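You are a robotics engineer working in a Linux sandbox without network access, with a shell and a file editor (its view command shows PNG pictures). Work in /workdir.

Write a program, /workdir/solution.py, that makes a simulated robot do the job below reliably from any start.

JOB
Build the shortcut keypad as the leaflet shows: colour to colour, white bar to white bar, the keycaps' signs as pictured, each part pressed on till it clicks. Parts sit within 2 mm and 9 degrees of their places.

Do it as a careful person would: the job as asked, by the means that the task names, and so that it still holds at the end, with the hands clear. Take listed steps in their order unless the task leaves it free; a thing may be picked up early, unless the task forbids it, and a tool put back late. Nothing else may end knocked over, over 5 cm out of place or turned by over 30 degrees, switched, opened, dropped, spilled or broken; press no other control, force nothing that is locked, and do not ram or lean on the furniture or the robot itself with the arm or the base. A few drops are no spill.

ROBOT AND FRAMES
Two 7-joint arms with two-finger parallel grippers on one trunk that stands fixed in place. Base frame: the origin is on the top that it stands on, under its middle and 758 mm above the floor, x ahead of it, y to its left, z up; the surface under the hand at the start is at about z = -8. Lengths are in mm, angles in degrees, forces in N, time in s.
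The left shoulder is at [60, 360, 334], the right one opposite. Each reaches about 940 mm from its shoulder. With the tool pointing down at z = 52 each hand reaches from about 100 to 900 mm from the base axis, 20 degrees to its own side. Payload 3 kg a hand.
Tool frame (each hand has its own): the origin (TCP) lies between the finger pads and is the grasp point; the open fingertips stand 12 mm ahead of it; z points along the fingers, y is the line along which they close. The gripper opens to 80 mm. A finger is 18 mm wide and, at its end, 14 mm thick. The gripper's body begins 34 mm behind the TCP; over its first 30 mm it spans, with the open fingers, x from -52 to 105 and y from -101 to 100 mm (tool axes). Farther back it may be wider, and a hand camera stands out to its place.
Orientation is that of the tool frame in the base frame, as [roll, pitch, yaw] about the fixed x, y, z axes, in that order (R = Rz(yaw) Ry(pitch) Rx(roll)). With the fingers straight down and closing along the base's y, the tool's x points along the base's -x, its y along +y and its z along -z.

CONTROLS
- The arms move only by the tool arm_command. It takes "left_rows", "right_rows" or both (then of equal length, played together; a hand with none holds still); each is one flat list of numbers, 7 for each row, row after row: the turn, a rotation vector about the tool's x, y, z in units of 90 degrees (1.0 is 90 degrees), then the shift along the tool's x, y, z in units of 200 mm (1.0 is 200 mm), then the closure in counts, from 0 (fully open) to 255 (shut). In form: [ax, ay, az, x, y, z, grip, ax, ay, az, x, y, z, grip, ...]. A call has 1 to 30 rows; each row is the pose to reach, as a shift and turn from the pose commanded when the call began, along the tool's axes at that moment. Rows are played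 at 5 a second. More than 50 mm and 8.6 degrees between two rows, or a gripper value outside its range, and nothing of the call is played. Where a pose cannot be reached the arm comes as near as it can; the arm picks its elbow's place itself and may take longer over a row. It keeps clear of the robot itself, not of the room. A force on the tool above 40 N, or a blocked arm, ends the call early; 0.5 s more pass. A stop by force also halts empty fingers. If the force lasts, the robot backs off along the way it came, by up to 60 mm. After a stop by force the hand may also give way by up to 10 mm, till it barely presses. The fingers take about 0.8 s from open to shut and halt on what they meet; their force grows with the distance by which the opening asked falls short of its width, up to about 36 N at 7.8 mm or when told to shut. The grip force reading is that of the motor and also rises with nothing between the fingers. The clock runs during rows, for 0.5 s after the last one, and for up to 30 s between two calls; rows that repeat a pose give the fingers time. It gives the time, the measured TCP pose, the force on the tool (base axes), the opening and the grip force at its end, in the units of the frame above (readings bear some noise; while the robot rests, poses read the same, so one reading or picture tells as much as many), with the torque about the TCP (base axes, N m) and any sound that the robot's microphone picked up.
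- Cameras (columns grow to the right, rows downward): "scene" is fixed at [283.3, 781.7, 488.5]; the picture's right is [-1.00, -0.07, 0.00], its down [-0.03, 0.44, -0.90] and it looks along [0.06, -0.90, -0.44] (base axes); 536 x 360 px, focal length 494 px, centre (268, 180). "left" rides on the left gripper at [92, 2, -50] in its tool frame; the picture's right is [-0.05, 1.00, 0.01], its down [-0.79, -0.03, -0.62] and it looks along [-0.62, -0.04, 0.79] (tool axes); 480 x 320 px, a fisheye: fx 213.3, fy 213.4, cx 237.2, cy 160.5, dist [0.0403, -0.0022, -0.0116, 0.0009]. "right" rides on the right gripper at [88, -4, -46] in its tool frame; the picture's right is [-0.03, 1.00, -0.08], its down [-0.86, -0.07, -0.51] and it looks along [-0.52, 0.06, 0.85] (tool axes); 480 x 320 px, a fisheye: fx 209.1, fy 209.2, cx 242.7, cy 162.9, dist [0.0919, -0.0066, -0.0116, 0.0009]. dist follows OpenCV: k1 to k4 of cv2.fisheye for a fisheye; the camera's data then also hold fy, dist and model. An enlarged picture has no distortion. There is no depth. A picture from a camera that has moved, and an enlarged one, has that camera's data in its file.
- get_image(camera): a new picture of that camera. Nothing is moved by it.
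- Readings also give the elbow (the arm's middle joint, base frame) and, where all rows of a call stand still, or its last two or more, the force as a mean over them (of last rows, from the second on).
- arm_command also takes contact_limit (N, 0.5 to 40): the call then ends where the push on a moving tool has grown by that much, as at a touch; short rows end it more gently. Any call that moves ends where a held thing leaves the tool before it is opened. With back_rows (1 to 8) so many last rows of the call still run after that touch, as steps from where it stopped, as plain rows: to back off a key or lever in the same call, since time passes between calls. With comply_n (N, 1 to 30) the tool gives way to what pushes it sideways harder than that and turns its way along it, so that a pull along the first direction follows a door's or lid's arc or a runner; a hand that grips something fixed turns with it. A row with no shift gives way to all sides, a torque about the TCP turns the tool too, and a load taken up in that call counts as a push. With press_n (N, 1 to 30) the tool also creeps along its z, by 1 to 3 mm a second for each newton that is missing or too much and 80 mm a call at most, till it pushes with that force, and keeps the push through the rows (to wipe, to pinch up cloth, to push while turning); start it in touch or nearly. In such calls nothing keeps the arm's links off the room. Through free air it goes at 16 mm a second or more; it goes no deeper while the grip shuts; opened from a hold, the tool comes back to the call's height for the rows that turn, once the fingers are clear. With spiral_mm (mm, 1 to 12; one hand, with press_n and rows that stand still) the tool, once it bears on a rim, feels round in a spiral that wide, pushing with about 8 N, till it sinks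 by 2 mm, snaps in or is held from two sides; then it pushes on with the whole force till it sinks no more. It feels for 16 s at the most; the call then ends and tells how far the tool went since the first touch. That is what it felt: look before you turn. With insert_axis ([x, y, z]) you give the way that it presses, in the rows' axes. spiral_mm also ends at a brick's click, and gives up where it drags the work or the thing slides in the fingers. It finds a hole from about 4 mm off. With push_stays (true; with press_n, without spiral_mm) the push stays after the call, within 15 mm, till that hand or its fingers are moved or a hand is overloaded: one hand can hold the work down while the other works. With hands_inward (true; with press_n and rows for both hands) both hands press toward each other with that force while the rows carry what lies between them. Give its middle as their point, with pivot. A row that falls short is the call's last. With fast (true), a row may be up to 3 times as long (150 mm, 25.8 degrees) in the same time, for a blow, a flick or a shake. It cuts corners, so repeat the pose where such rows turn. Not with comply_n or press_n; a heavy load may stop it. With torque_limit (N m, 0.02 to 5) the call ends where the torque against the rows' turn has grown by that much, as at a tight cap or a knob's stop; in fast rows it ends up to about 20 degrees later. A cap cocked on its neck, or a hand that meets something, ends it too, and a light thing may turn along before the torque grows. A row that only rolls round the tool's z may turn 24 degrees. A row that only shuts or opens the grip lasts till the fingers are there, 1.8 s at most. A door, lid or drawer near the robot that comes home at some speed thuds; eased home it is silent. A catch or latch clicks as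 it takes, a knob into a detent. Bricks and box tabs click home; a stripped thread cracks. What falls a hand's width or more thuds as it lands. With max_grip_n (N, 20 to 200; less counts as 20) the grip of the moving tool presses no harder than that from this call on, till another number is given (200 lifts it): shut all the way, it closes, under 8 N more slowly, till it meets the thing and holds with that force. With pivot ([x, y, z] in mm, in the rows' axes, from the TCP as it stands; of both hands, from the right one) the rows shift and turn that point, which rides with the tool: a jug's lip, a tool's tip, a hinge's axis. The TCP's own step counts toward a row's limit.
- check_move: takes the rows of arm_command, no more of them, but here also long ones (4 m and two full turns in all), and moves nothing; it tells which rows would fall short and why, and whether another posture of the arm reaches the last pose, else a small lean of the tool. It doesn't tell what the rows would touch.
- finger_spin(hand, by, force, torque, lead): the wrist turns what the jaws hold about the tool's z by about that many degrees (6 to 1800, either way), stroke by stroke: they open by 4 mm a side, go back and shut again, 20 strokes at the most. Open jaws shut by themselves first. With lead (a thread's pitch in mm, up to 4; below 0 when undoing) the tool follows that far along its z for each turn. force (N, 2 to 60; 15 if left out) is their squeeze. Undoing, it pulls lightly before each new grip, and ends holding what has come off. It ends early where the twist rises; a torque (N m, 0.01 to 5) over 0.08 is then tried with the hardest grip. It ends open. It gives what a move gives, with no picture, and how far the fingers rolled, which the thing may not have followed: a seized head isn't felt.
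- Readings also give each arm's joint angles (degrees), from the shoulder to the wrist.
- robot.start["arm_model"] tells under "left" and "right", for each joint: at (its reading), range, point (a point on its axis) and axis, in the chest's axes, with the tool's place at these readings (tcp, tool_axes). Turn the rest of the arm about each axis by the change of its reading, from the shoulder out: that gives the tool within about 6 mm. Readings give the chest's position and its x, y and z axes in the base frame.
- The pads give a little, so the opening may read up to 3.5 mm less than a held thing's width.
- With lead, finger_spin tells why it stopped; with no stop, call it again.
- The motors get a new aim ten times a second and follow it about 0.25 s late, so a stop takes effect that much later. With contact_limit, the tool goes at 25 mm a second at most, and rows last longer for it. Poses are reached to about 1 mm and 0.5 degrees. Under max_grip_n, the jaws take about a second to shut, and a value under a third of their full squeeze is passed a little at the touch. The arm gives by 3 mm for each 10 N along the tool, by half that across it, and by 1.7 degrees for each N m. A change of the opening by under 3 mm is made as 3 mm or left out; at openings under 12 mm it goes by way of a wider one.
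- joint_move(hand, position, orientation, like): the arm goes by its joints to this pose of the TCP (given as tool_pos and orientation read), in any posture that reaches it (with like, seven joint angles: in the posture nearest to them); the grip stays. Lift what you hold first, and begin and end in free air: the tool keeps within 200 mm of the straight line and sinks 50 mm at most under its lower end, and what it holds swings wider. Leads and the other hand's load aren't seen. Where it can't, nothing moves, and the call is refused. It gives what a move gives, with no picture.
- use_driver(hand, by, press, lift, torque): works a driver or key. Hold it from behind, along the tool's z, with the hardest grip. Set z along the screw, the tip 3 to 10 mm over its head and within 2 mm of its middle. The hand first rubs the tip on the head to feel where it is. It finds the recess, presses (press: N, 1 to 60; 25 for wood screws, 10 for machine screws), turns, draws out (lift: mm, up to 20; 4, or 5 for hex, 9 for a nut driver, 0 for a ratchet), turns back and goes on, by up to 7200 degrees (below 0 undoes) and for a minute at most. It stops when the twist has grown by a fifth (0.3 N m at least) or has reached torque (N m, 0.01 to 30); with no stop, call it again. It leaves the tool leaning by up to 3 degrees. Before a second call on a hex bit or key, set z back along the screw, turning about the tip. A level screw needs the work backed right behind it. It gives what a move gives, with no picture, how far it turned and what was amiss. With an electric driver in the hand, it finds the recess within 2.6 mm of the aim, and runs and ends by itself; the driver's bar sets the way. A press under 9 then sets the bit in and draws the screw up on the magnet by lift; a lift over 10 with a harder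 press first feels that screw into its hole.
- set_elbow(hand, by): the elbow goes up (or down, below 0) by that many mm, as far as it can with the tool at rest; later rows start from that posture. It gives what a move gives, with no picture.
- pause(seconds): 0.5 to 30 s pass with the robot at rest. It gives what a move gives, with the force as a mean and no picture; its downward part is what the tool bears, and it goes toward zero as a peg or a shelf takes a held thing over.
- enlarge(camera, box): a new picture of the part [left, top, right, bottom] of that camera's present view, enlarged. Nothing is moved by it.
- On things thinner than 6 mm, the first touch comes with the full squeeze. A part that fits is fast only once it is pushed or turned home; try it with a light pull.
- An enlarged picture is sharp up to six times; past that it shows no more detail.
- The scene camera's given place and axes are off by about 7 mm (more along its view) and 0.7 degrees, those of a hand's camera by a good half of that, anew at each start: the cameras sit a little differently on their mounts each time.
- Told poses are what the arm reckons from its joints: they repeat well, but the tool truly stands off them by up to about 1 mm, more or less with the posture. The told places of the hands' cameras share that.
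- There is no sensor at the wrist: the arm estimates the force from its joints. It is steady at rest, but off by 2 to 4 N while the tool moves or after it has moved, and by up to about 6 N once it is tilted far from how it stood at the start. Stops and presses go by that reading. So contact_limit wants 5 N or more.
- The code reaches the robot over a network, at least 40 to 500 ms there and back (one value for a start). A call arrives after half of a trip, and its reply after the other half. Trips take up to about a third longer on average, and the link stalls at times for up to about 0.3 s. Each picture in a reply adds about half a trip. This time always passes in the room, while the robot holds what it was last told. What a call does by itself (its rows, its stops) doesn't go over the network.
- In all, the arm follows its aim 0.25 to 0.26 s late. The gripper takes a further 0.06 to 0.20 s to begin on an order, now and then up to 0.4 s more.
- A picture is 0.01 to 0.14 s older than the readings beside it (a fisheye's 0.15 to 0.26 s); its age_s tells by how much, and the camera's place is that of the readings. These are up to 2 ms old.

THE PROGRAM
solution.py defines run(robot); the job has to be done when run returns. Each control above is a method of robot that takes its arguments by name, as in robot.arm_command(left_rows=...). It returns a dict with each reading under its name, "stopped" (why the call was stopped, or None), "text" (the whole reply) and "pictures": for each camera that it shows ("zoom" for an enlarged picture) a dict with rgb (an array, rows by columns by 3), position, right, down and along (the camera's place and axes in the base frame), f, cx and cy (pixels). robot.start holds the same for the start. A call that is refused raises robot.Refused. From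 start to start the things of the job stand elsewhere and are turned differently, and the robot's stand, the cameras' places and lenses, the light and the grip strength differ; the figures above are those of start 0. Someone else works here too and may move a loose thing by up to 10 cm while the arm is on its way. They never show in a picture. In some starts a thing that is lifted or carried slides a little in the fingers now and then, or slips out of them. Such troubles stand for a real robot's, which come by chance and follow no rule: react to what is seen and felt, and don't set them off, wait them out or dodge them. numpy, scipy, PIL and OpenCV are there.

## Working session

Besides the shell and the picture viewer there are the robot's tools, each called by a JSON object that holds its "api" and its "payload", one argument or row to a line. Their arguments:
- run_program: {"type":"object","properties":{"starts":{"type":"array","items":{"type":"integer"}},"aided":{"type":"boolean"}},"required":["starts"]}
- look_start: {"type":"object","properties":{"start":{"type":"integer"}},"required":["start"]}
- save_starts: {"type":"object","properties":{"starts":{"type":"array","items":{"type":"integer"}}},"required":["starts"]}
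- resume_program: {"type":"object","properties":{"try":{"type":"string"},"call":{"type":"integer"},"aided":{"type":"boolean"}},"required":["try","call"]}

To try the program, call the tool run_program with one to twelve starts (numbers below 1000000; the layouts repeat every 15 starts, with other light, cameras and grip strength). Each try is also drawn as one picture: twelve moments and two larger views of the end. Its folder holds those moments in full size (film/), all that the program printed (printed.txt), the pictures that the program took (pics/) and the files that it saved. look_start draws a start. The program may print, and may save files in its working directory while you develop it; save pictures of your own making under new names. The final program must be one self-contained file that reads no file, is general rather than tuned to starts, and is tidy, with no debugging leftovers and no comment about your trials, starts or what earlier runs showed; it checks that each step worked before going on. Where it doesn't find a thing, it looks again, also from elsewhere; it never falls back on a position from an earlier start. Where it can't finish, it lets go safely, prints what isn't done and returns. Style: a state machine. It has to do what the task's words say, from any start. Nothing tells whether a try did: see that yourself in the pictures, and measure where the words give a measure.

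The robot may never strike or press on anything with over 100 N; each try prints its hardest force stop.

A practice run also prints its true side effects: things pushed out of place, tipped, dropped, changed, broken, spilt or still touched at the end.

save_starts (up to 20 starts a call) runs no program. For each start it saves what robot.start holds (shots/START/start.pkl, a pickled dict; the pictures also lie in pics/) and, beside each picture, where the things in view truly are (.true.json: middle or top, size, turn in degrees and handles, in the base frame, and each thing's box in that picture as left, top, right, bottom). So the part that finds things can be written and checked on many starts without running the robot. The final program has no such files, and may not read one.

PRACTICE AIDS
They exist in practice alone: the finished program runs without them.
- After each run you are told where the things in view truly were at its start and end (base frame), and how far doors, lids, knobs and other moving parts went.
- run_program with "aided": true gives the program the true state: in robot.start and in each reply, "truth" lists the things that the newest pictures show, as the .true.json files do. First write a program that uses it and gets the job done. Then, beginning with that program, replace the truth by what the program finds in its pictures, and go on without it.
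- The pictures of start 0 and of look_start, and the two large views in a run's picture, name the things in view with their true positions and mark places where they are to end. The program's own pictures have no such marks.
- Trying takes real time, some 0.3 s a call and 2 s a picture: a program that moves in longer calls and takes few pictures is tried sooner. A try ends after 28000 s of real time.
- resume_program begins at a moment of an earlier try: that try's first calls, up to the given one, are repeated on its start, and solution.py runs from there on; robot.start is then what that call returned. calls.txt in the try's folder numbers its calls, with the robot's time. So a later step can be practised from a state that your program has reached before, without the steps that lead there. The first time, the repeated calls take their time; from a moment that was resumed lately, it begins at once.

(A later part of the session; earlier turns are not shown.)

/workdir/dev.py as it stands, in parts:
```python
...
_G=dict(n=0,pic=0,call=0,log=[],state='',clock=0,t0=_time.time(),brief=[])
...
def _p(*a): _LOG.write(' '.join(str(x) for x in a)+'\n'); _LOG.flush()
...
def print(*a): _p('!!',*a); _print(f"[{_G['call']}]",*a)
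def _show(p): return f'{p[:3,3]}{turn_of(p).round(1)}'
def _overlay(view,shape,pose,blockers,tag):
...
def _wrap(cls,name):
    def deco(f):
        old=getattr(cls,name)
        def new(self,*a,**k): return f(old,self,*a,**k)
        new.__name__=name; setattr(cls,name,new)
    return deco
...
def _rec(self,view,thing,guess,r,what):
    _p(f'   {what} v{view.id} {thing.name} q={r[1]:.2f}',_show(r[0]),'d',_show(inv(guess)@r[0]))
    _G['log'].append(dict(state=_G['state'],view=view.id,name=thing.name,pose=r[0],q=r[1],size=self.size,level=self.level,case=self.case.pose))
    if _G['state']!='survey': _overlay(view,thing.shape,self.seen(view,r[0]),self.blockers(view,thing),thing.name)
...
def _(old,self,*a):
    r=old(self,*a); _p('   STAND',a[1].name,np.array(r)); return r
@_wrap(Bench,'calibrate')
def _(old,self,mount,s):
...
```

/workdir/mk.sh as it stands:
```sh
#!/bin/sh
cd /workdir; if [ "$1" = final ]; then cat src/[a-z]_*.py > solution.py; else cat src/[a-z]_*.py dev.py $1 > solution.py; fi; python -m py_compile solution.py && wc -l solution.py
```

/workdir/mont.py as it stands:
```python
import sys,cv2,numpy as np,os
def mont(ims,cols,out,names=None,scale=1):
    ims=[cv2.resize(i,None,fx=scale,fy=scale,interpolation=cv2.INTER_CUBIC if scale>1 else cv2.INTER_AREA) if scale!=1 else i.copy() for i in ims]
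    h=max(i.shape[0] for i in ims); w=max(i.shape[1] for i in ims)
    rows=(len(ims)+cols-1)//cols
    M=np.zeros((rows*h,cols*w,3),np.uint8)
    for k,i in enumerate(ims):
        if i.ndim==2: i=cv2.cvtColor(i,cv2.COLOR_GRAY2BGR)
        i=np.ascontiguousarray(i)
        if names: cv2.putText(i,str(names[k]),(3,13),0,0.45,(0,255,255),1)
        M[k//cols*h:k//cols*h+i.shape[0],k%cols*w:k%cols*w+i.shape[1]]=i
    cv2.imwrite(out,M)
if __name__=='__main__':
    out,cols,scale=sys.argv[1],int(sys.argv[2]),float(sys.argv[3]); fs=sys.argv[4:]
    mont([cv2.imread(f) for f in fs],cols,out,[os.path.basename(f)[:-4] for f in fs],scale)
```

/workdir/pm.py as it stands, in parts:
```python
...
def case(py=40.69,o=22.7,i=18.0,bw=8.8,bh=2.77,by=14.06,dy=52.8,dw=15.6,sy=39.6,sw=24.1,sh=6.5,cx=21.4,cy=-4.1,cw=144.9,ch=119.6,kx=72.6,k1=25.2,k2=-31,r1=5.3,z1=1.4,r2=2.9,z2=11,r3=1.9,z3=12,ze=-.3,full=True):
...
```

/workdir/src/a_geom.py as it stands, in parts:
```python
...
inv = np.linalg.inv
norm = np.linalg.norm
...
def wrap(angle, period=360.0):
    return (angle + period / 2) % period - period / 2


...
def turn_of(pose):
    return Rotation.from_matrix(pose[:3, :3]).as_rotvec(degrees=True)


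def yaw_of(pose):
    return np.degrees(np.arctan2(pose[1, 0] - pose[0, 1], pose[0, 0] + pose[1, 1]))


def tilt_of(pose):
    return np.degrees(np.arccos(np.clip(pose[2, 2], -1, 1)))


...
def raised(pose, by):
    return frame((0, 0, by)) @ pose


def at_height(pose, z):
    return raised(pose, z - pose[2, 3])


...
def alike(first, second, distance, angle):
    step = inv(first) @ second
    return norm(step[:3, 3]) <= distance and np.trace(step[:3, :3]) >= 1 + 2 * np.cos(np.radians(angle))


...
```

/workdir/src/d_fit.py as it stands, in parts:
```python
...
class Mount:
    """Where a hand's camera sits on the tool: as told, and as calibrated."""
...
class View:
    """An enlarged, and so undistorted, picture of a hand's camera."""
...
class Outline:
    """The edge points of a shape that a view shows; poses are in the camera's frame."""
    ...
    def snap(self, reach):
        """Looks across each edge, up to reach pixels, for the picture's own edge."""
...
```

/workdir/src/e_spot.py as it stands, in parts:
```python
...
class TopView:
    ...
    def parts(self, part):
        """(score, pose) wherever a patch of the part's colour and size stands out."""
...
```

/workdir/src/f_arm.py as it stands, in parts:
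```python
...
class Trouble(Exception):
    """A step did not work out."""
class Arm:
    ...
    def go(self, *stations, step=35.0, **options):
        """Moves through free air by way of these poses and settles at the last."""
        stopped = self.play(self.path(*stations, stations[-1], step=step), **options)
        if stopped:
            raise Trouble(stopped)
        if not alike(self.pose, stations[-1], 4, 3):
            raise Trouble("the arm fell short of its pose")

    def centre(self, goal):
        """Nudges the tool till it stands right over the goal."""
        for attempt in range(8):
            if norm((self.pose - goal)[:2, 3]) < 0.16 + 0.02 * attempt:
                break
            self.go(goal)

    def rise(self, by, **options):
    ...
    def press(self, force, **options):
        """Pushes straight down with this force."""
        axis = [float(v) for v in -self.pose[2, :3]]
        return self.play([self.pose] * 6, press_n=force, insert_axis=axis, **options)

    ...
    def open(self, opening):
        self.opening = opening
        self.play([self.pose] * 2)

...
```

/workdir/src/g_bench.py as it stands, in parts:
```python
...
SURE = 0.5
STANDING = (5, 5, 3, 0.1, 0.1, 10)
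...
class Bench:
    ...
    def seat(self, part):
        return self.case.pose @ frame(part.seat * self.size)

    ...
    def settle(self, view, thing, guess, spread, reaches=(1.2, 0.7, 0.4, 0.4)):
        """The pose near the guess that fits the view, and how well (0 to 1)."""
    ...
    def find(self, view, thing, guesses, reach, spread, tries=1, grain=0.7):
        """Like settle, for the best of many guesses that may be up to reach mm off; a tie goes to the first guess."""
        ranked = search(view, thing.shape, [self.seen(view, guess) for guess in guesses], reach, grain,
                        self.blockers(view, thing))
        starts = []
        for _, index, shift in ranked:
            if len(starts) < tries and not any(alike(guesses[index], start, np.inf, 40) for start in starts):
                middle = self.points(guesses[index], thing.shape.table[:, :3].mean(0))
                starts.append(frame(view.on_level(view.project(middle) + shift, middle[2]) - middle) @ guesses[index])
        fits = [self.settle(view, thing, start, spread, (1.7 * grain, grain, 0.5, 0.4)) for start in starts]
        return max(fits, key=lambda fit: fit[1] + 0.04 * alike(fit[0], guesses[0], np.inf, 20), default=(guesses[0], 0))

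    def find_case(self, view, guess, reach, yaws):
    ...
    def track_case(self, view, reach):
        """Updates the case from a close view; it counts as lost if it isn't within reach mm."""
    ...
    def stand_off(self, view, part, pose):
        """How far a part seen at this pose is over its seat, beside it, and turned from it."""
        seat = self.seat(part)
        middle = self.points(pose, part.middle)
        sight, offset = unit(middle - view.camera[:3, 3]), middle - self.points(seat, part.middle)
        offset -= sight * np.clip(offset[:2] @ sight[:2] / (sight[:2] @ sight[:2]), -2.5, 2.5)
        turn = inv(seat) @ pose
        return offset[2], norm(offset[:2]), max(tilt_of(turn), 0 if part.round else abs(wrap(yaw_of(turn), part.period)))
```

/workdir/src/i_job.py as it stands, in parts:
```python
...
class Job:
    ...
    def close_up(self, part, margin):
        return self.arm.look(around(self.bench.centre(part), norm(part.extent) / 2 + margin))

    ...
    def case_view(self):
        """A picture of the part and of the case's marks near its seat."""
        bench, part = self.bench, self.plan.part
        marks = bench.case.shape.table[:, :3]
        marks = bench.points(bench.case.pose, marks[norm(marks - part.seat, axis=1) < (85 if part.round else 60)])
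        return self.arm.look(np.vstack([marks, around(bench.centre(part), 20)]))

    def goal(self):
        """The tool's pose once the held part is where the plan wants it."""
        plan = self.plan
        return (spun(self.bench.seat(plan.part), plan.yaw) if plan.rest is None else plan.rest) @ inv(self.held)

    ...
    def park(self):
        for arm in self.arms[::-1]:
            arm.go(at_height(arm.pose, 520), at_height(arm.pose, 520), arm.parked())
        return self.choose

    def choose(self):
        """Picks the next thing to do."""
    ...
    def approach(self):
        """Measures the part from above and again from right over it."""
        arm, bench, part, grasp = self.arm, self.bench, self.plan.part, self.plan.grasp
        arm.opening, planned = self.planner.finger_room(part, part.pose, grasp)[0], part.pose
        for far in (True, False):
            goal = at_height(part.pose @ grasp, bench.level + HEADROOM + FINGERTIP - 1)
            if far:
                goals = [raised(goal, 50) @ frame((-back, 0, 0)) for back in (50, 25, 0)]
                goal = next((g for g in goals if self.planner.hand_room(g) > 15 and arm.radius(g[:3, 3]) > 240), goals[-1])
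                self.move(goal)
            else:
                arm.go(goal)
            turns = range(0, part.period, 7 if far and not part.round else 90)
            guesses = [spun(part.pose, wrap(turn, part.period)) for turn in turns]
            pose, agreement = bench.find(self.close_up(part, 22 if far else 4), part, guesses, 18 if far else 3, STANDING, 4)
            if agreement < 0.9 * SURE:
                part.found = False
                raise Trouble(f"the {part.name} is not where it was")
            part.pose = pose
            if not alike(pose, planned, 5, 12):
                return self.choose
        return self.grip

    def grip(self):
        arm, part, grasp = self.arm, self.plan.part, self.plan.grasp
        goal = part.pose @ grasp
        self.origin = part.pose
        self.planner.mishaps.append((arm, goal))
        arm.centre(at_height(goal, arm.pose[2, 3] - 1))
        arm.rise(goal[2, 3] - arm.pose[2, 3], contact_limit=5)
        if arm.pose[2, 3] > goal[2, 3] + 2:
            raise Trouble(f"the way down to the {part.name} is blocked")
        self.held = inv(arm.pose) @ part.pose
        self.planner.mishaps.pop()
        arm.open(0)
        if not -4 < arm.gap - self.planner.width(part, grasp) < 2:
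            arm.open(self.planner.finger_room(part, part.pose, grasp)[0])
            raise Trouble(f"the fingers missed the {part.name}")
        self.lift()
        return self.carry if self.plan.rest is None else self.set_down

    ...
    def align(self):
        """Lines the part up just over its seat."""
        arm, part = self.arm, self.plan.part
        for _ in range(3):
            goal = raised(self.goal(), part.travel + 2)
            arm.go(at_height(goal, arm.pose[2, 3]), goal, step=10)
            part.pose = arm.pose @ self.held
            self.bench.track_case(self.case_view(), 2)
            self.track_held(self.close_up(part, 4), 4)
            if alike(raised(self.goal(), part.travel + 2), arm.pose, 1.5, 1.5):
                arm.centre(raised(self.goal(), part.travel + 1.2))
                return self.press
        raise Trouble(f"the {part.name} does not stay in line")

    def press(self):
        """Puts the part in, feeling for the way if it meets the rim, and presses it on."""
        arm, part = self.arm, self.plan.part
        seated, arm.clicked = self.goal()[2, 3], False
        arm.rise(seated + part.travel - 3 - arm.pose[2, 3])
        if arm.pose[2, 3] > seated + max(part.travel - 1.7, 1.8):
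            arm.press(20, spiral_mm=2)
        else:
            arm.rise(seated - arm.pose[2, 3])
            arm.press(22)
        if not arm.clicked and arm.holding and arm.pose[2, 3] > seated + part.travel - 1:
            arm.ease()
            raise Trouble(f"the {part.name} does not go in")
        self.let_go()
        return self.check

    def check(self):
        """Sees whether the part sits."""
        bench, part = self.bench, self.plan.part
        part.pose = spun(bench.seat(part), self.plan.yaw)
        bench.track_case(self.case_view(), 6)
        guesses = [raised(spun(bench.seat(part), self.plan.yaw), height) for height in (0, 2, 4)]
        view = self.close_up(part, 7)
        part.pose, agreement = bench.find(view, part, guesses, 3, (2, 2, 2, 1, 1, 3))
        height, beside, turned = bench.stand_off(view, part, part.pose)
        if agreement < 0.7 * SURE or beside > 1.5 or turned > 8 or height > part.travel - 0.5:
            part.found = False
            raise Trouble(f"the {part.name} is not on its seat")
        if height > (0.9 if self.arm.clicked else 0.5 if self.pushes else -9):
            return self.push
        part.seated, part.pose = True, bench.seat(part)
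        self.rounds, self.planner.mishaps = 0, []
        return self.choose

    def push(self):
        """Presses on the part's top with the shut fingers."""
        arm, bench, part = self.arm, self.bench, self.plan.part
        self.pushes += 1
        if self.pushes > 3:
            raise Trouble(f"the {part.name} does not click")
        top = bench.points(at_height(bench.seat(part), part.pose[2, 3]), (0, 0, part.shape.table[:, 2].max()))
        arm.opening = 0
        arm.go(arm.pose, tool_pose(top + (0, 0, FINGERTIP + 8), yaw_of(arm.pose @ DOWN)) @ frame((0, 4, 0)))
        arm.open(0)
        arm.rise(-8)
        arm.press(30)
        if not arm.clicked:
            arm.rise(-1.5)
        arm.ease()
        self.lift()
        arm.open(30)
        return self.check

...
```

View /workdir/v/a.jpg

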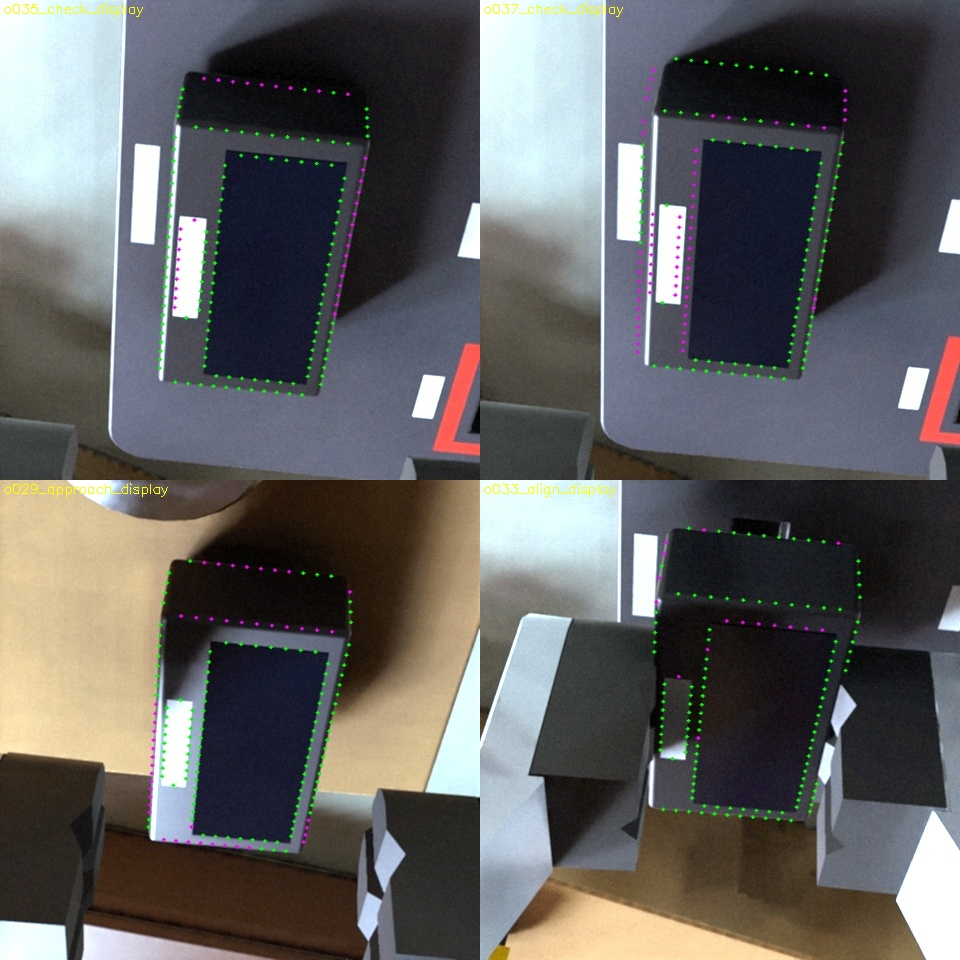

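```bash
cd /workdir && cat off.py; ls runs/014_start17/pics | head -20; ls runs/014_start17/pics | wc -l; ls runs/014_start17/pics/*zoom*.png | wc -l; cat runs/014_start17/printed.txt | head -60; cat pm.py | head -80
```

```text
import glob,pickle,time
for _f in sorted(glob.glob('src/[a-f]_*.py')): exec(open(_f).read())
from mont import mont
np.set_printoptions(precision=2,suppress=True,linewidth=200)
def surveys():
    for f in sorted(glob.glob('runs/01[01]_start*/views.pkl')):
        D=pickle.load(open(f,'rb')); M={k:Mount(v) for k,v in D['told'].items()}
        V={}
        for v in D['V']: V.setdefault(v['tag'],[]).append(View(v['pic'],M[v['side']],v['gap']))
        yield f.split('/')[1],V,D['T']
000_left.json
000_left.png
000_right.json
000_right.png
000_scene.json
000_scene.png
005_zoom.json
005_zoom.png
006_zoom.json
006_zoom.png
007_zoom.json
007_zoom.png
008_zoom.json
008_zoom.png
012_zoom.json
012_zoom.png
016_zoom.json
016_zoom.png
019_zoom.json
019_zoom.png
170
82
[95] Setback in check: the display is not on its seat
[110] Setback in approach: the display is not where it was
[124] Setback in approach: the display is not where it was
[156] Setback in carry: the case is not where it was
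[185] Setback in carry: the case is not where it was
[214] Setback in carry: the case is not where it was
[240] Setback in carry: the case is not where it was
[244] Not fitted: display, yellow switch, green switch, red switch, purple switch, orange switch, blue switch, yellow keycap, green keycap, red keycap, purple keycap, orange keycap, blue keycap, knob, knob
['calibrate', 'survey', 'push:display', 'survey', 'survey', 'survey', 'set_down:display', 'find_case', 'set_down:display', 'find_case', 'set_down:display', 'find_case'] pics 82 real 260
# parameterised models for offline measuring
exec(open('src/a_geom.py').read()); exec(open('src/b_shape.py').read()); exec(open('src/d_fit.py').read())
import pickle
from mont import mont
from scipy.optimize import least_squares
np.set_printoptions(precision=2,suppress=True,linewidth=200)
COL=['red','green','yellow','blue','orange','purple']
def case(py=40.69,o=22.7,i=18.0,bw=8.8,bh=2.77,by=14.06,dy=52.8,dw=15.6,sy=39.6,sw=24.1,sh=6.5,cx=21.4,cy=-4.1,cw=144.9,ch=119.6,kx=72.6,k1=25.2,k2=-31,r1=5.3,z1=1.4,r2=2.9,z2=11,r3=1.9,z3=12,ze=-.3,full=True):
    s=Shape(3.1)
    for k,c in enumerate(COL):
        x,y=(k%3-1)*31,-(k//3)*py
        s.mark(oblong(o,o,0,x,y),(c,'dark')); s.mark(oblong(i,i,0,x,y),('dark',c)); s.mark(oblong(bw,bh,0,x,y+by),('white','dark'))
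    s.mark(oblong(dw,bh,0,0,dy),('white','dark'))
    if full:
        s.mark(oblong(sw,sh,ze,0,sy)); s.mark(oblong(cw,ch,ze,cx,cy))
        for y in (k1,k2):
            s.mark(disc(r1,z1,kx,y)); s.solid([disc(r2,z1,kx,y),disc(r2,z2,kx,y),disc(r3,z3,kx,y)],creases=True)
    return s
def switch(c,w=15.1,z0=4.85,z1=9.2,w2=12,z2=10.7,sw=6,z3=13.7,sw2=4.4,z4=14.5,cs=3.85,ct=.95,bw=8.7,bh=2.3,by=4.7,pw=13.5,fw=8.7,f0=5.4,f1=8.7,fo=.2,ze=.05):
    s=Shape(1.37)
    s.solid([oblong(w,w,z0),oblong(w,w,z1),oblong(w2,w2,z2)],(c,))
    s.solid([oblong(sw,sw,z2),oblong(sw,sw,z3),oblong(sw2,sw2,z4)],creases=True)
    s.mark(oblong(w2,w2,z2))
    s.solid([oblong(pw,pw,0),oblong(pw,pw,z0)],('black','dark'))
    s.mark(cross(cs,ct,z4+ze),('black',c)); s.mark(oblong(bw,bh,z2+ze,0,by),('white',c))
    s.mark(np.array([[fw/2,w/2+fo,f0],[-fw/2,w/2+fo,f0],[-fw/2,w/2+fo,f1],[fw/2,w/2+fo,f1]]),('white',c))
    return s
def cap(c,w0=16.4,w1=12.8,h=10.65,r=.5,ze=.05,sq=5.8,t0=-1.6,t1=3.2,t2=2.85,pw=1.93,ph=6.2,px=1.93,ml=7.75,mw=1.93,cr=3.2):
    s=Shape(1.27); s.solid([oblong(w0,w0,r),oblong(w1,w1,h-r)],(c,),r); z=h+ze
    for m in dict(red=[oblong(sq,sq,z)],green=[np.array([[t0,-t2,z],[t1,0,z],[t0,t2,z]])],yellow=[oblong(pw,ph,z,-px),oblong(pw,ph,z,px)],blue=[oblong(ml,mw,z)],orange=[cross(ml,mw,z)],purple=[disc(cr,z,sides=20)])[c]: s.mark(m,('white',c))
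    return s
def knob(r=10.1,z1=14.6,r2=9.1,z2=15.5):
    s=Shape(1.5); s.solid([disc(r,0),disc(r,z1),disc(r2,z2)],creases=True); return s
def display(w=39.6,d=18.3,z0=6.3,z1=14.,r=.5,bw=15.6,bh=2.75,by=6.8,sw=35.5,sh=12.3,sy=-1.9,ze=.05):
    s=Shape(1.63); s.solid([oblong(w,d,z0),oblong(w,d,z1)],None,r,True); z=z1+r+ze
    s.mark(oblong(bw,bh,z,0,by),('white','dark')); s.mark(oblong(sw,sh,z,0,sy)); return s
def overlay(view,shape,pose,blockers=(),im=None):
    if im is None: im=cv2.convertScaleAbs(view.rgb[...,::-1].copy(),alpha=min(2.5,110/view.rgb.mean()))
    o=Outline(view,shape,pose,blockers); o.snap(max(2,.4*o.px_per_mm))
    e=abs(((o.pixels-o.targets)*o.normals).sum(1))
    for u,f,k in zip(o.pixels,o.found,e): cv2.circle(im,(int(u[0]*16),int(u[1]*16)),20,(0,255,0) if f and k<max(.7,.17*o.px_per_mm) else (255,0,255),-1,cv2.LINE_AA,4)
    return im
import inspect
def measure(views,builder,names,poses_of,x0,spread,out,reaches=(.7,.5,.35,.3),gs=.5):
    D={k:v.default for k,v in inspect.signature(builder).parameters.items()}
    g0=np.array([D[n] for n in names],float); x=np.r_[x0,g0]; n=len(x0)
    mk=lambda x: builder(**dict(zip(names,x[n:])))
    sp=np.r_[spread,np.full(len(g0),gs)]; cen=np.r_[np.zeros(n),g0]
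    for reach in reaches:
        sh=mk(x); P=poses_of(x[:n]); O=[Outline(v,sh,p) for v,p in zip(views,P)]
        for o in O:
            o.snap(max(2,reach*o.px_per_mm)); o.idx=np.array([norm(sh.table[:,:3]-p,axis=1).argmin() for p in o.points]); o.base=o.points.copy()
        tol=np.concatenate([[max(2,reach*o.px_per_mm)/4]*o.found.sum() for o in O])
        def err(x,geo):
            d=mk(x).table[:,:3]-sh.table[:,:3] if geo else 0*sh.table[:,:3]
            for o in O: o.points=o.base+d[o.idx]
            return np.concatenate([o.errors(p) for o,p in zip(O,poses_of(x[:n]))])
        e=err(x,0); J=np.array([(err(x+1e-5*s,k>=n)-e)/1e-5 for k,s in enumerate(np.eye(len(x)))]).T; ch=np.zeros(len(x))
        for _ in range(8):
            w=1/(1+((e+J@ch)/tol)**2)/.5**2
            ch=-np.linalg.solve(J.T*w@J+np.diag(sp**-2.),J.T@(w*e)+(x-cen)/sp**2)
        x+=ch
    print('res',np.median(abs(e+J@ch)).round(3),', '.join(f'{k}={v:.2f}' for k,v in zip(names,x[n:])))
    out+=[overlay(v,mk(x),p) for v,p in zip(views,poses_of(x[:n]))]
    return x[:n]
```

```bash
cd /workdir && cat > rp.py <<'EOF'
import glob,pickle,time,sys
for _f in sorted(glob.glob('src/[a-h]_*.py')): exec(open(_f).read())
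from mont import mont
np.set_printoptions(precision=2,suppress=True,linewidth=200)
def show(p): return f'{p[:3,3]}{turn_of(p).round(1)}'
class Run:
    def __init__(s,d):
        s.d=glob.glob('runs/'+d+'*')[0]; D=pickle.load(open(s.d+'/fits.pkl','rb')); s.log=D['log']; s.V=D['views']; s.files=sorted(glob.glob(s.d+'/pics/*_zoom.png'),key=lambda f:int(f.split('/')[-1].split('_')[0]))
        s.files=s.files[-len(s.V):]
    def view(s,i):
        v=s.V[i]; m=Mount(v['told']); m.true=v['true']; pic=dict(v['pic']); pic['rgb']=cv2.imread(s.files[i-1])[...,::-1]
        w=View(pic,m,v['gap']); w.id=i; return w
    def bench(s,e):
        b=Bench(); b.size=e['size']; b.level=e['level']; b.case.pose=e['case']; b.case.found=True
        for p,st in zip(b.parts,e.get('parts',[])): p.pose,p.found,p.seated=st
        t=b.case if e['name']=='case' else b.parts[e['index']] if 'index' in e else next(p for p in b.parts if p.name==e['name'])
        return b,t
def overlay(view,shape,pose,blockers=(),text=None):
    im=cv2.convertScaleAbs(view.rgb[...,::-1].copy(),alpha=min(2.5,100/view.rgb.mean()))
    o=Outline(view,shape,pose,blockers); o.snap(max(2,.4*o.px_per_mm))
    e=abs(((o.pixels-o.targets)*o.normals).sum(1))
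    for u,f,k in zip(o.pixels,o.found,e): cv2.circle(im,(int(u[0]*16),int(u[1]*16)),20 if o.px_per_mm>4 else 10,(0,255,0) if f and k<max(.7,.17*o.px_per_mm) else (255,0,255),-1,cv2.LINE_AA,4)
    if text: cv2.putText(im,text,(3,14),0,.5,(0,255,255),1)
    return im
EOF
cat mont.py; cat > t4.py <<'EOF'
exec(open('rp.py').read())
R=Run('014_start17')
for e in R.log:
    if e['state']=='check' and e['name']!='case':
        b,t=R.bench(e); v=R.view(e['view'])
        for h in (0,1,2,3):
            t0=time.time(); p,q=b.settle(v,t,raised(b.seat(t),h),(2,2,2,1,1,3),(0.7,0.5,0.4,.4)); print(e['view'],h,round(q,2),show(inv(b.seat(t))@p),np.array(b.stand_off(v,t,p)),round(time.time()-t0,2))
EOF
python t4.py
```

```text
import sys,cv2,numpy as np,os
def mont(ims,cols,out,names=None,scale=1):
    ims=[cv2.resize(i,None,fx=scale,fy=scale,interpolation=cv2.INTER_CUBIC if scale>1 else cv2.INTER_AREA) if scale!=1 else i.copy() for i in ims]
    h=max(i.shape[0] for i in ims); w=max(i.shape[1] for i in ims)
    rows=(len(ims)+cols-1)//cols
    M=np.zeros((rows*h,cols*w,3),np.uint8)
    for k,i in enumerate(ims):
        if i.ndim==2: i=cv2.cvtColor(i,cv2.COLOR_GRAY2BGR)
        i=np.ascontiguousarray(i)
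        if names: cv2.putText(i,str(names[k]),(3,13),0,0.45,(0,255,255),1)
        M[k//cols*h:k//cols*h+i.shape[0],k%cols*w:k%cols*w+i.shape[1]]=i
    cv2.imwrite(out,M)
if __name__=='__main__':
    out,cols,scale=sys.argv[1],int(sys.argv[2]),float(sys.argv[3]); fs=sys.argv[4:]
    mont([cv2.imread(f) for f in fs],cols,out,[os.path.basename(f)[:-4] for f in fs],scale)
35 0 0.67 [ 0.7  -0.31  0.7 ][-0.2 -0.1  0.2] [0.02 0.31 0.25] 0.01
35 1 0.79 [-0.97 -0.25  0.75][0.1 1.2 0.2] [1.57 0.22 1.21] 0.01
35 2 0.79 [-1.23 -0.25  0.73][ 0.1 -0.   0.2] [1.95 0.22 0.18] 0.01
35 3 0.65 [-2.68 -0.35  0.91][-0.4  1.2  0.2] [2.65 0.79 1.22] 0.01
37 0 0.81 [-0.61  0.15 -0.36][-0.   1.2  0.2] [0.1  0.14 1.19] 0.01
37 1 0.79 [-0.97  0.15 -0.44][-0.  -0.1  0.1] [0.52 0.14 0.12] 0.01
37 2 0.66 [-2.46  0.06 -0.26][-0.4  0.9  0.1] [1.47 0.56 0.94] 0.01
37 3 0.79 [-2.41 -0.06  0.  ][-0.7 -1.1 -0.1] [1.73 0.73 1.32] 0.01
```

```bash
cd /workdir && python - <<'EOF'
import re
def sub(f,a,b):
    s=open(f).read(); assert s.count(a)==1,(f,a,s.count(a)); open(f,'w').write(s.replace(a,b))
sub('src/g_bench.py','''        fits = [self.settle(view, thing, start, spread, (1.7 * grain, grain, 0.5, 0.4)) for start in starts]
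        return max(fits, key=lambda fit: fit[1] + 0.04 * alike(fit[0], guesses[0], np.inf, 20), default=(guesses[0], 0))''',
'''        fits = [self.settle(view, thing, start, spread, (1.7 * grain, grain, 0.5, 0.4)) for start in starts]
        fits.append(self.settle(view, thing, guesses[0], spread, (0.7, 0.5, 0.4)))
        return max(fits, key=lambda fit: fit[1] + 0.04 * alike(fit[0], guesses[0], np.inf, 20))''')
sub('src/g_bench.py','''        """How far a part seen at this pose is over its seat, beside it, and turned from it."""
''','''        """How far a part seen at this pose has yet to go into its seat; None if it hasn't entered it."""
''')
sub('src/g_bench.py','''        return offset[2], norm(offset[:2]), max(tilt_of(turn), 0 if part.round else abs(wrap(yaw_of(turn), part.period)))''',
'''        turned = max(tilt_of(turn), 0 if part.round else abs(wrap(yaw_of(turn), part.period)))
        return offset[2] if norm(offset[:2]) < 1.2 and turned < 8 and offset[2] < part.travel - 0.8 else None''')
s=open('src/i_job.py').read()
a=s.index('    def check(self):'); b=s.index('    def push(self):')
s=s[:a]+'''    def check(self):
        """Sees whether the part sits."""
        bench, part = self.bench, self.plan.part
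        part.pose = bench.seat(part)
        bench.track_case(self.case_view(), 6)
        view = self.close_up(part, 7)
        fits = [bench.settle(view, part, raised(bench.seat(part), height), (2, 2, 2, 0.1, 0.1, 3), (0.7, 0.5, 0.4, 0.4))
                for height in np.arange(0, part.travel, 0.8)]
        pose, agreement = max(fits, key=lambda fit: fit[1])
        height = bench.stand_off(view, part, pose)
        if agreement < 0.8 * SURE or height is None:
            part.found = False
            self.planner.mishaps.append((self.arm, at_height(self.arm.pose, (part.pose @ self.plan.grasp)[2, 3])))
            raise Trouble(f"the {part.name} is not seen on its seat")
        part.pose = raised(bench.seat(part), height)
        if height > (0.9 if self.arm.clicked else 0.5 if self.pushes else -9):
            return self.push
        part.seated, part.pose = True, bench.seat(part)
        self.rounds, self.planner.mishaps = 0, []
        return self.choose

'''+s[b:]
open('src/i_job.py','w').write(s)
sub('src/i_job.py','''            pose, agreement = bench.find(self.close_up(part, 22 if far else 4), part, guesses, 18 if far else 3, STANDING, 4)
''','''            view = self.close_up(part, 22 if far else 4)
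            pose, agreement = bench.find(view, part, guesses, 18 if far else 3, STANDING, 4)
''')
sub('src/i_job.py','''                return self.choose
        return self.grip
''','''                return self.choose
        return self.grip if bench.stand_off(view, part, pose) is None else self.check
''')
sub('src/i_job.py','''        arm.centre(at_height(goal, arm.pose[2, 3] - 1))
''','''        arm.centre(at_height(goal, arm.pose[2, 3] - 1), 0.7)
''')
sub('src/i_job.py','''arm.centre(raised(self.goal(), part.travel + 1.2))''','''arm.centre(raised(self.goal(), part.travel + 1.2), 0.16)''')
sub('src/i_job.py','''arm.press(22)''','''arm.press(28)''')
sub('src/f_arm.py','''    def centre(self, goal):
        """Nudges the tool till it stands right over the goal."""
        for attempt in range(8):
            if norm((self.pose - goal)[:2, 3]) < 0.16 + 0.02 * attempt:
                break
            self.go(goal)
''','''    def centre(self, goal, tolerance):
        """Comes down on the goal anew till the tool stands right over it; the joints stick in smaller moves."""
        for attempt in range(8):
            if norm((self.pose - goal)[:2, 3]) < tolerance + 0.02 * attempt:
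                break
            self.go(raised(goal, 5), goal, step=2.6)
''')
sub('dev.py',"_p('   STAND',a[1].name,np.array(r)); return r","_p('   STAND',a[1].name,r and round(r,2),_show(inv(self.seat(a[1]))@a[2])) if _G['state']!='approach' or r is not None else 0; return r")
sub('dev.py',"case=self.case.pose))","case=self.case.pose,guess=guess,index=self.parts.index(thing) if thing in self.parts else -1,parts=[(p.pose,p.found,p.seated) for p in self.parts]))")
s=open('dev.py').read()
s=s.replace("@_wrap(Bench,'calibrate')","""@_wrap(Arm,'centre')
def _(old,self,goal,tol):
    n=_G['call']; e0=(self.pose-goal)[:2,3]; old(self,goal,tol); _p('   CENTRE',tol,goal[:3,3],'calls',_G['call']-n,'first',e0,'left',(self.pose-goal)[:2,3])
@_wrap(Bench,'calibrate')""")
open('dev.py','w').write(s)
EOF
cat > sub.py <<'EOF'
def sub(f,a,b):
    s=open(f).read(); assert s.count(a)==1,(f,a,s.count(a)); open(f,'w').write(s.replace(a,b))
def between(f,a,b,new):
    s=open(f).read(); assert s.count(a)==1,(f,a,s.count(a)); i=s.index(a); j=s.index(b,i+1) if b else len(s); open(f,'w').write(s[:i]+new+s[j:])
EOF
cat > x1.py <<'EOF'
PATIENCE=8
@_wrap(Bench,'stand_off')
def _(old,self,*a):
    r=old(self,*a)
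    return 0 if _G['state']=='check' and (_J[0].arm.clicked or _J[0].pushes>=2) else r
_J=[]
@_wrap(Job,'__init__')
def _(old,self,r): old(self,r); _J.append(self)
EOF
./mk.sh x1.py
```

```text
1498 solution.py
```

{"api": "run_program", "payload": {
  "starts": [17]
}}

```text
start 17: the program ran to its end; ended at 562 s after 460 calls; force stops 3, the hardest at 48 N; side effects: none; picture: runs/015_start17/film.png
truly, at the start (base frame, mm): keypad case middle [318.0, 139.0, 8.0], turned 113.0 degrees; red key switch middle [266.0, -127.0, 23.0], turned 80.0 degrees; red keycap middle [347.0, -78.0, 21.0], turned -24.0 degrees; green key switch middle [348.0, -38.0, 23.0], turned 23.0 degrees; green keycap middle [240.0, -27.0, 21.0], turned 101.0 degrees; yellow key switch middle [285.0, 1.0, 23.0], turned 1.0 degrees; yellow keycap middle [288.0, -159.0, 21.0], turned -83.0 degrees; blue key switch middle [241.0, 17.0, 23.0], turned 83.0 degrees; blue keycap middle [250.0, -71.0, 21.0], turned 130.0 degrees; orange key switch middle [348.0, 5.0, 23.0], turned -41.0 degrees; orange keycap middle [230.0, -125.0, 21.0], turned -90.0 degrees; purple key switch middle [285.0, -50.0, 23.0], turned -157.0 degrees; purple keycap middle [297.0, -94.0, 21.0], turned 147.0 degrees; volume knob middle [325.0, -134.0, 23.0], turned -13.0 degrees; volume knob middle [231.0, -161.0, 23.0], turned -87.0 degrees; display middle [332.0, -177.0, 22.0], turned 86.0 degrees
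truly, at the end (base frame, mm): keypad case middle [318.0, 140.0, 8.0], turned 113.0 degrees; red key switch middle [335.0, 91.0, 14.0], turned 113.0 degrees; red keycap middle [332.0, -2.0, 21.0], turned -90.0 degrees; green keycap middle [323.0, 119.0, 24.0], turned 113.0 degrees; blue key switch middle [371.0, 107.0, 14.0], turned 113.0 degrees; blue keycap middle [250.0, -71.0, 21.0], turned 130.0 degrees; orange key switch middle [359.0, 135.0, 14.0], turned 113.0 degrees; orange keycap middle [230.0, -125.0, 21.0], turned -90.0 degrees; purple keycap middle [297.0, -94.0, 21.0], turned 147.0 degrees; volume knob middle [325.0, -134.0, 23.0], turned -13.0 degrees; volume knob middle [231.0, -161.0, 23.0], turned -87.0 degrees; display middle [287.0, 104.0, 13.0], turned 113.0 degrees; keypad parts board middle [286.0, -89.0, 7.0], turned -94.0 degrees; keypad leaflet middle [588.0, 61.0, 118.0], turned -90.0 degrees; notebook cover middle [363.0, -346.0, 9.0], turned to -0.0 degrees (shut 0.0, open 170.0); leather notebook middle [363.0, -344.0, 0.0], turned -105.0 degrees
truly, parts that move: notebook cover turns from 0 (shut) to 170 (open) degrees: -0 at the start, -0 to -0 on the way, -0 at the end
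[354] Setback in approach: the red keycap is not where it was
[460] Not fitted: red keycap, purple keycap, orange keycap, blue keycap, knob, knob
['calibrate', 'survey', 'set_down:orange keycap', 'survey', 'survey', 'survey', 'survey', 'survey'] pics 192 real 489
```

```bash
cd /workdir && grep -E "CENTRE|STAND|PLAN|stopped|!!" runs/015_start17/log.txt | cut -c1-220; awk '/== prepare.*red keycap/{c++} c>=1' runs/015_start17/log.txt | head -70 | cut -c1-200
```

```text
   PLAN cost 0.0 left yaw 0 rest None twist 14 radius 604 hand 83 fingers [27.95 10.29]
   CENTRE 0.7 [ 332.26 -178.8    46.5 ] calls 1 first [-0.76  0.2 ] left [0.14 0.3 ]
   CENTRE 0.16 [287.61 102.23  32.4 ] calls 6 first [-0.21  0.07] left [ 0.09 -0.13]
   STAND display 0.02 [0.23 0.07 0.27][-0.   0.   0.1]
   PLAN cost 0.2 left yaw 0 rest None twist 12 radius 423 hand 99 fingers [23.88 11.43]
   CENTRE 0.7 [284.7    0.81  47.  ] calls 0 first [0.   0.49] left [0.   0.49]
   CENTRE 0.16 [311.07 146.54  30.94] calls 3 first [-0.07 -0.74] left [0.03 0.06]
      #121 6r {'press_n': 20, 'spiral_mm': 2} [310.3, 146.9, 24.2] F [-0.4, 0.0, 2.4] gap 13.6 ['the left tool went since the first touch: [-0.4, 0.2, -4.2]', 'heard: snap', 'stopped in row 6 (left hand): it sank and bea
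   STAND yellow switch -0.14 [-0.08  0.56  0.41][-0.   0.   0.2]
   PLAN cost 0.0 left yaw 0 rest None twist -57 radius 492 hand 58 fingers [23.88  5.43]
   CENTRE 0.7 [347.75 -38.55  46.6 ] calls 0 first [0.15 0.65] left [0.15 0.65]
   CENTRE 0.16 [322.57 118.61  30.13] calls 4 first [0.03 0.39] left [-0.17 -0.11]
      #148 6r {'press_n': 28} [322.0, 118.8, 23.8] F [-1.0, 0.9, 2.4] gap 13.6 ['heard: snap', 'stops so far: 1, the hardest at 47 N', 'stopped in row 5 (left hand): the force on the tool passed its limit at 47 N (the re
   STAND green switch -0.15 [ 0.02  0.   -0.13][-0.  0. -0.]
   PLAN cost 0.0 left yaw 0 rest None twist 13 radius 529 hand 99 fingers [23.88 12.58]
   CENTRE 0.7 [ 265.34 -128.1    46.7 ] calls 0 first [-0.04  0.5 ] left [-0.04  0.5 ]
   CENTRE 0.16 [334.37  90.34  31.81] calls 8 first [ 0.43 -0.04] left [ 0.03 -0.24]
      #178 6r {'press_n': 20, 'spiral_mm': 2} [334.5, 90.9, 25.9] F [-1.2, -0.1, 1.9] gap 13.6 ['the left tool went since the first touch: [0.1, 0.4, -3.4]', 'heard: snap', 'stops so far: 1, the hardest at 47 N', 'stoppe
   STAND red switch -0.06 [-0.31 -0.04 -0.36][-0.  0. -0.]
   PLAN cost 0.1 left yaw 0 rest None twist 40 radius 468 hand 99 fingers [23.88  5.39]
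   CENTRE 0.7 [285.09 -50.67  47.7 ] calls 0 first [ 0.21 -0.03] left [ 0.21 -0.03]
   CENTRE 0.16 [346.76 163.12  30.43] calls 8 first [ 0.04 -0.62] left [ 0.04 -0.02]
   STAND purple switch 0.03 [-0.02 -0.04  0.07][0.  0.  0.2]
   PLAN cost 0.1 left yaw 0 rest None twist -125 radius 457 hand 68 fingers [23.88 99.  ]
   CENTRE 0.7 [347.56   4.9   46.5 ] calls 1 first [0.74 0.2 ] left [ 0.24 -0.  ]
   CENTRE 0.16 [359.06 135.08  30.67] calls 7 first [-0.26 -0.28] left [0.14 0.02]
      #240 6r {'press_n': 28} [359.4, 135.2, 23.7] F [1.5, -0.2, 0.3] gap 13.6 ['heard: snap', 'stops so far: 2, the hardest at 48 N', 'stopped in row 6 (left hand): the force on the tool passed its limit at 48 N (the re
   STAND orange switch -0.15 [-0.15 -0.05 -0.29][-0.  0. -0.]
   PLAN cost 0.0 left yaw 0 rest None twist 11 radius 388 hand 99 fingers [23.88 26.48]
   CENTRE 0.7 [240.9   16.96  46.3 ] calls 1 first [-0.3   1.24] left [ 0.5  -0.36]
   CENTRE 0.16 [371.3  107.57  30.11] calls 6 first [ 0.2  -0.47] left [0.1  0.23]
      #272 2r  [371.1, 107.9, 23.8] F [-0.4, -0.2, 0.3] gap 23.6 ['stops so far: 3, the hardest at 48 N', 'stopped in row 2 (left hand): the force on the tool passed its limit at 40 N (the readings are from after the sto
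   STAND blue switch -0.19 [ 0.01 -0.01 -0.18][-0.   0.  -0.2]
   PLAN cost 68.4 left yaw 0 rest None twist -61 radius 568 hand 99 fingers [25.8  18.68]
   CENTRE 0.7 [ 288.42 -159.4    47.2 ] calls 0 first [-0.42  0.2 ] left [-0.42  0.2 ]
   CENTRE 0.16 [311.41 147.65  34.83] calls 3 first [-0.21  0.55] left [ 0.09 -0.15]
   STAND yellow keycap 0.16 [ 0.11 -0.49  0.59][ 0.  -0.   0.1]
   PLAN cost 68.4 left yaw 0 rest None twist -59 radius 427 hand 99 fingers [25.8   7.77]
   PLAN cost 68.4 left yaw 0 rest None twist 31 radius 427 hand 99 fingers [25.8  26.13]
   CENTRE 0.7 [240.01 -26.69  47.  ] calls 3 first [-1.31  0.09] left [ 0.39 -0.31]
   CENTRE 0.16 [323.42 118.44  36.74] calls 2 first [0.48 0.26] left [0.18 0.06]
   STAND green keycap 0.31 [0.65 0.11 0.88][0.  0.  0.1]
   PLAN cost 524.4 left yaw None rest [331.69  -3.92  15.38][0. 0. 0.] twist 78 radius 524 hand 91 fingers [20.8  -8.51]
   CENTRE 0.7 [347.55 -78.35  46.3 ] calls 0 first [-0.35  0.15] left [-0.35  0.15]
      #347 9r {'contact_limit': 5} [332.2, -3.4, 30.9] F [-0.1, -0.2, 0.7] gap 14.6 ['stops so far: 3, the hardest at 48 N', "stopped in row 6 (left hand): the force on the tool changed by as much as was asked; the comma
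   PLAN cost 68.4 left yaw 0 rest None twist -12 radius 524 hand 59 fingers [25.8  20.86]
!! Setback in approach: the red keycap is not where it was
!! Not fitted: red keycap, purple keycap, orange keycap, blue keycap, knob, knob
== prepare call 350 t=477 real=420 left red keycap
   PLAN cost 68.4 left yaw 0 rest None twist -12 radius 524 hand 59 fingers [25.8  20.86]
== approach call 352 t=477 real=421 left red keycap
      #353 7r  [326.7, -125.2, 98.0] F [0.2, 0.5, 0.5] gap 25.7 ['stops so far: 3, the hardest at 48 N']
   find v119 red keycap q=0.20 [ 356.56 -105.11   14.23][-0.  -0.  86.2] d [-21.03 -18.67   0.93][ 0.   0.  19.8]
!! Setback in approach: the red keycap is not where it was
== recover call 354 t=480 real=422 left red keycap
      #355 2r  [326.7, -125.2, 98.0] F [0.2, 0.5, 0.5] gap 25.7 ['stops so far: 3, the hardest at 48 N']
== survey call 355 t=482 real=423 left red keycap
      #357 18r  [367.2, -89.4, 308.5] F [0.4, -0.9, -1.7] gap 79.9 ['stops so far: 3, the hardest at 48 N']
   find v121 red keycap q=0.35 [510.16 -51.69  16.96][-0.  -0.   6.2] d [5.86 3.23 1.18][-0.  -0.   6.2]
   find v122 red keycap q=0.14 [296.34 -95.19  15.66][-0.  -0.   7.9] d [ -5.95 -10.27  -0.12][-0.  -0.   7.9]
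   find v123 red keycap q=0.11 [255.82 -72.34  15.8 ][ 0.  -0.  30.2] d [ -2.48 -11.42   0.02][ 0.  -0.  30.2]
   find v124 red keycap q=0.15 [ 292.45 -239.45   15.69][  0.   -0.  -13.9] d [ 0.16  5.47 -0.1 ][  0.   -0.  -13.9]
   find v125 knob q=0.52 [ 231.26 -161.91   14.28][-0. -0. -0.] d [ 0.96  1.01 -1.51][-0. -0. -0.]
   find v126 knob q=0.17 [349.95  95.13  15.92][ 0.  0. -0.] d [-0.34  0.05  0.13][ 0.  0. -0.]
   find v126 knob q=0.25 [389.89 109.07  15.53][-0.  0.  0.] d [ 1.59 11.99 -0.25][-0.  0.  0.]
   find v121 knob q=0.21 [499.56 -38.    15.37][-0. -0.  0.] d [ 1.26 -5.08 -0.41][-0. -0.  0.]
   find v121 knob q=0.22 [502.2  -94.71  15.12][-0. -0.  0.] d [ 3.91  4.21 -0.67][-0. -0.  0.]
   find v127 knob q=0.19 [502.91  33.35  15.69][-0. -0. -0.] d [ 0.61  0.27 -0.1 ][-0. -0. -0.]
   find v124 knob q=0.12 [ 352.49 -174.94   15.93][0. 0. 0.] d [-11.81   7.97   0.14][0. 0. 0.]
   find v127 knob q=0.29 [512.19  67.62  15.04][ 0.  0. -0.] d [11.89  6.54 -0.74][ 0.  0. -0.]
   find v124 knob q=0.19 [ 367.74 -163.12   15.87][-0.  0. -0.] d [-4.56 -6.2   0.08][-0.  0. -0.]
   find v124 knob q=0.18 [ 297.94 -235.41   17.04][ 0. -0.  0.] d [ 9.64 -0.49  1.25][ 0. -0.  0.]
   find v122 knob q=0.10 [ 371.17 -103.01   14.82][-0.  0.  0.] d [-3.13 11.91 -0.97][-0.  0.  0.]
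   find v122 knob q=0.15 [373.95 -67.81  16.06][-0.  0. -0.] d [-2.35  1.1   0.28][-0.  0. -0.]
      #367 8r  [369.5, -77.5, 308.5] F [1.2, 0.0, -0.1] gap 79.9 ['stops so far: 3, the hardest at 48 N']
   find v129 red keycap q=0.25 [510.32 -52.63  17.02][-0.   0.  -0.3] d [5.61 2.53 1.23][-0.   0.  -0.3]
   find v130 red keycap q=0.24 [523.24 -36.57  16.42][ 0.  -0.  -0.6] d [-1.48 -1.41  0.63][ 0.  -0.  -0.6]
   find v131 red keycap q=0.14 [296.8  -94.89  15.78][ 0. -0.  9.] d [-5.92 -9.74 -0.01][ 0. -0.  9.]
   find v132 red keycap q=0.25 [ 237.01 -146.26   15.67][ 0.   0.  64.8] d [ 0.29  2.89 -0.12][ 0.   0.  64.8]
      #374 12r  [355.8, -98.2, 308.1] F [1.2, -1.0, 0.1] gap 79.9 ['stops so far: 3, the hardest at 48 N']
   find v134 red keycap q=0.37 [509.98 -51.78  16.83][ 0.   0.  90.6] d [7.07 3.   1.04][ 0.   0.  90.6]
   find v135 red keycap q=0.23 [524.37 -36.95  15.86][-0.  -0.  -0.3] d [-2.54 -0.18  0.07][-0.  -0.  -0.3]
   find v136 red keycap q=0.16 [296.82 -94.43  15.9 ][ 0.   0.  -0.2] d [-6.09 -9.65  0.12][ 0.   0.  -0.2]
   find v137 red keycap q=0.03 [258.73 -60.14  15.8 ][-0. -0.  0.] d [-0.19  0.64  0.01][-0. -0.  0.]
   PART display True [287.26 103.22   5.82][  0.    0.  113.4]
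   PART yellow switch True [310.79 146.49   6.99][  0.    0.  113.4]
   PART green switch True [322.85 118.63   6.99][  0.    0.  113.4]
   PART red switch True [334.91  90.77   6.99][  0.    0.  113.4]
   PART purple switch True [347.35 162.31   6.99][  0.    0.  113.4]
   PART orange switch True [359.41 134.45   6.99][  0.    0.  113.4]
   PART blue switch True [371.47 106.59   6.99][  0.    0.  113.4]
   PART yellow keycap True [310.79 146.49  18.25][  0.    0.  113.4]
   PART green keycap True [322.85 118.63  18.25][  0.    0.  113.4]
   PART red keycap False [347.85 -78.37  13.3 ][-0.  -0.  66.4]
   PART purple keycap True [296.44 -95.04  15.33][-0.   0.  57.6]
   PART orange keycap True [331.77  -3.75  18.37][ 0.  -0.1  0.1]
   PART blue keycap True [249.99 -71.55  16.64][  0.    0.  130.3]
   PART knob True [ 325.15 -134.63   16.03][-0. -0.  0.]
   PART knob True [ 231.26 -161.91   14.28][-0. -0. -0.]
== survey call 379 t=498 real=439 left red keycap
      #381 8r  [366.6, -90.3, 309.0] F [0.5, -1.2, -0.2] gap 79.9 ['stops so far: 3, the hardest at 48 N']
   find v139 red keycap q=0.32 [510.36 -51.81  16.24][ 0.  -0.   5.3] d [5.69 2.05 0.45][ 0.  -0.   5.3]
   find v140 red keycap q=0.21 [296.7  -95.34  15.73][ 0.  -0.  71.4] d [-5.97 -9.47 -0.06][ 0.  -0.  71.4]
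   find v141 red keycap q=0.10 [254.95 -61.2   15.82][ 0.  -0.  83.4] d [-3.72  0.66  0.03][ 0.  -0.  83.4]
   find v142 red keycap q=0.17 [ 237.28 -144.9    15.94][-0.  -0.  64.5] d [0.61 4.97 0.15][-0.  -0.  64.5]
      #388 8r  [369.8, -76.7, 308.7] F [0.7, -1.7, -1.3] gap 79.9 ['stops so far: 3, the hardest at 48 N']
   find v144 red keycap q=0.26 [510.65 -52.8   17.09][-0.   0.  -0.5] d [6.6  2.72 1.3 ][-0.   0.  -0.5]
   find v145 red keycap q=0.22 [523.45 -36.74  16.36][ 0.  -0.  -0.6] d [-2.6  -1.22  0.57][ 0.  -0.  -0.6]
   find v146 red keycap q=0.16 [297.21 -95.49  15.84][ 0.  -0.  89.2] d [-4.84 -9.97  0.05][ 0.  -0.  89.2]
   find v147 red keycap q=0.12 [258.11 -71.04  15.73][ 0.   0.  39.7] d [ 0.07 -9.52 -0.06][ 0.   0.  39.7]
      #395 12r  [355.9, -99.1, 308.6] F [2.5, -0.1, -0.1] gap 79.9 ['stops so far: 3, the hardest at 48 N']
   find v149 red keycap q=0.24 [524.14 -37.05  15.93][-0.  -0.  -0.1] d [-2.25 -0.84  0.14][-0.  -0.  -0.1]
   find v149 red keycap q=0.21 [502.09 -55.18  15.04][-0.   0.  -1.6] d [-2.31 -0.97 -0.75][-0.   0.  -1.6]
   find v150 red keycap q=0.16 [296.61 -94.56  15.77][ 0.  -0.  16.9] d [ -3.78 -10.35  -0.02][ 0.  -0.  16.9]
   find v151 red keycap q=0.05 [258.67 -60.45  15.76][0.  0.  0.2] d [ 0.28 -0.24 -0.03][0.  0.  0.2]
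   PART display True [287.26 103.22   5.82][  0.    0.  113.4]
   PART yellow switch True [310.79 146.49   6.99][  0.    0.  113.4]
   PART green switch True [322.85 118.63   6.99][  0.    0.  113.4]
```

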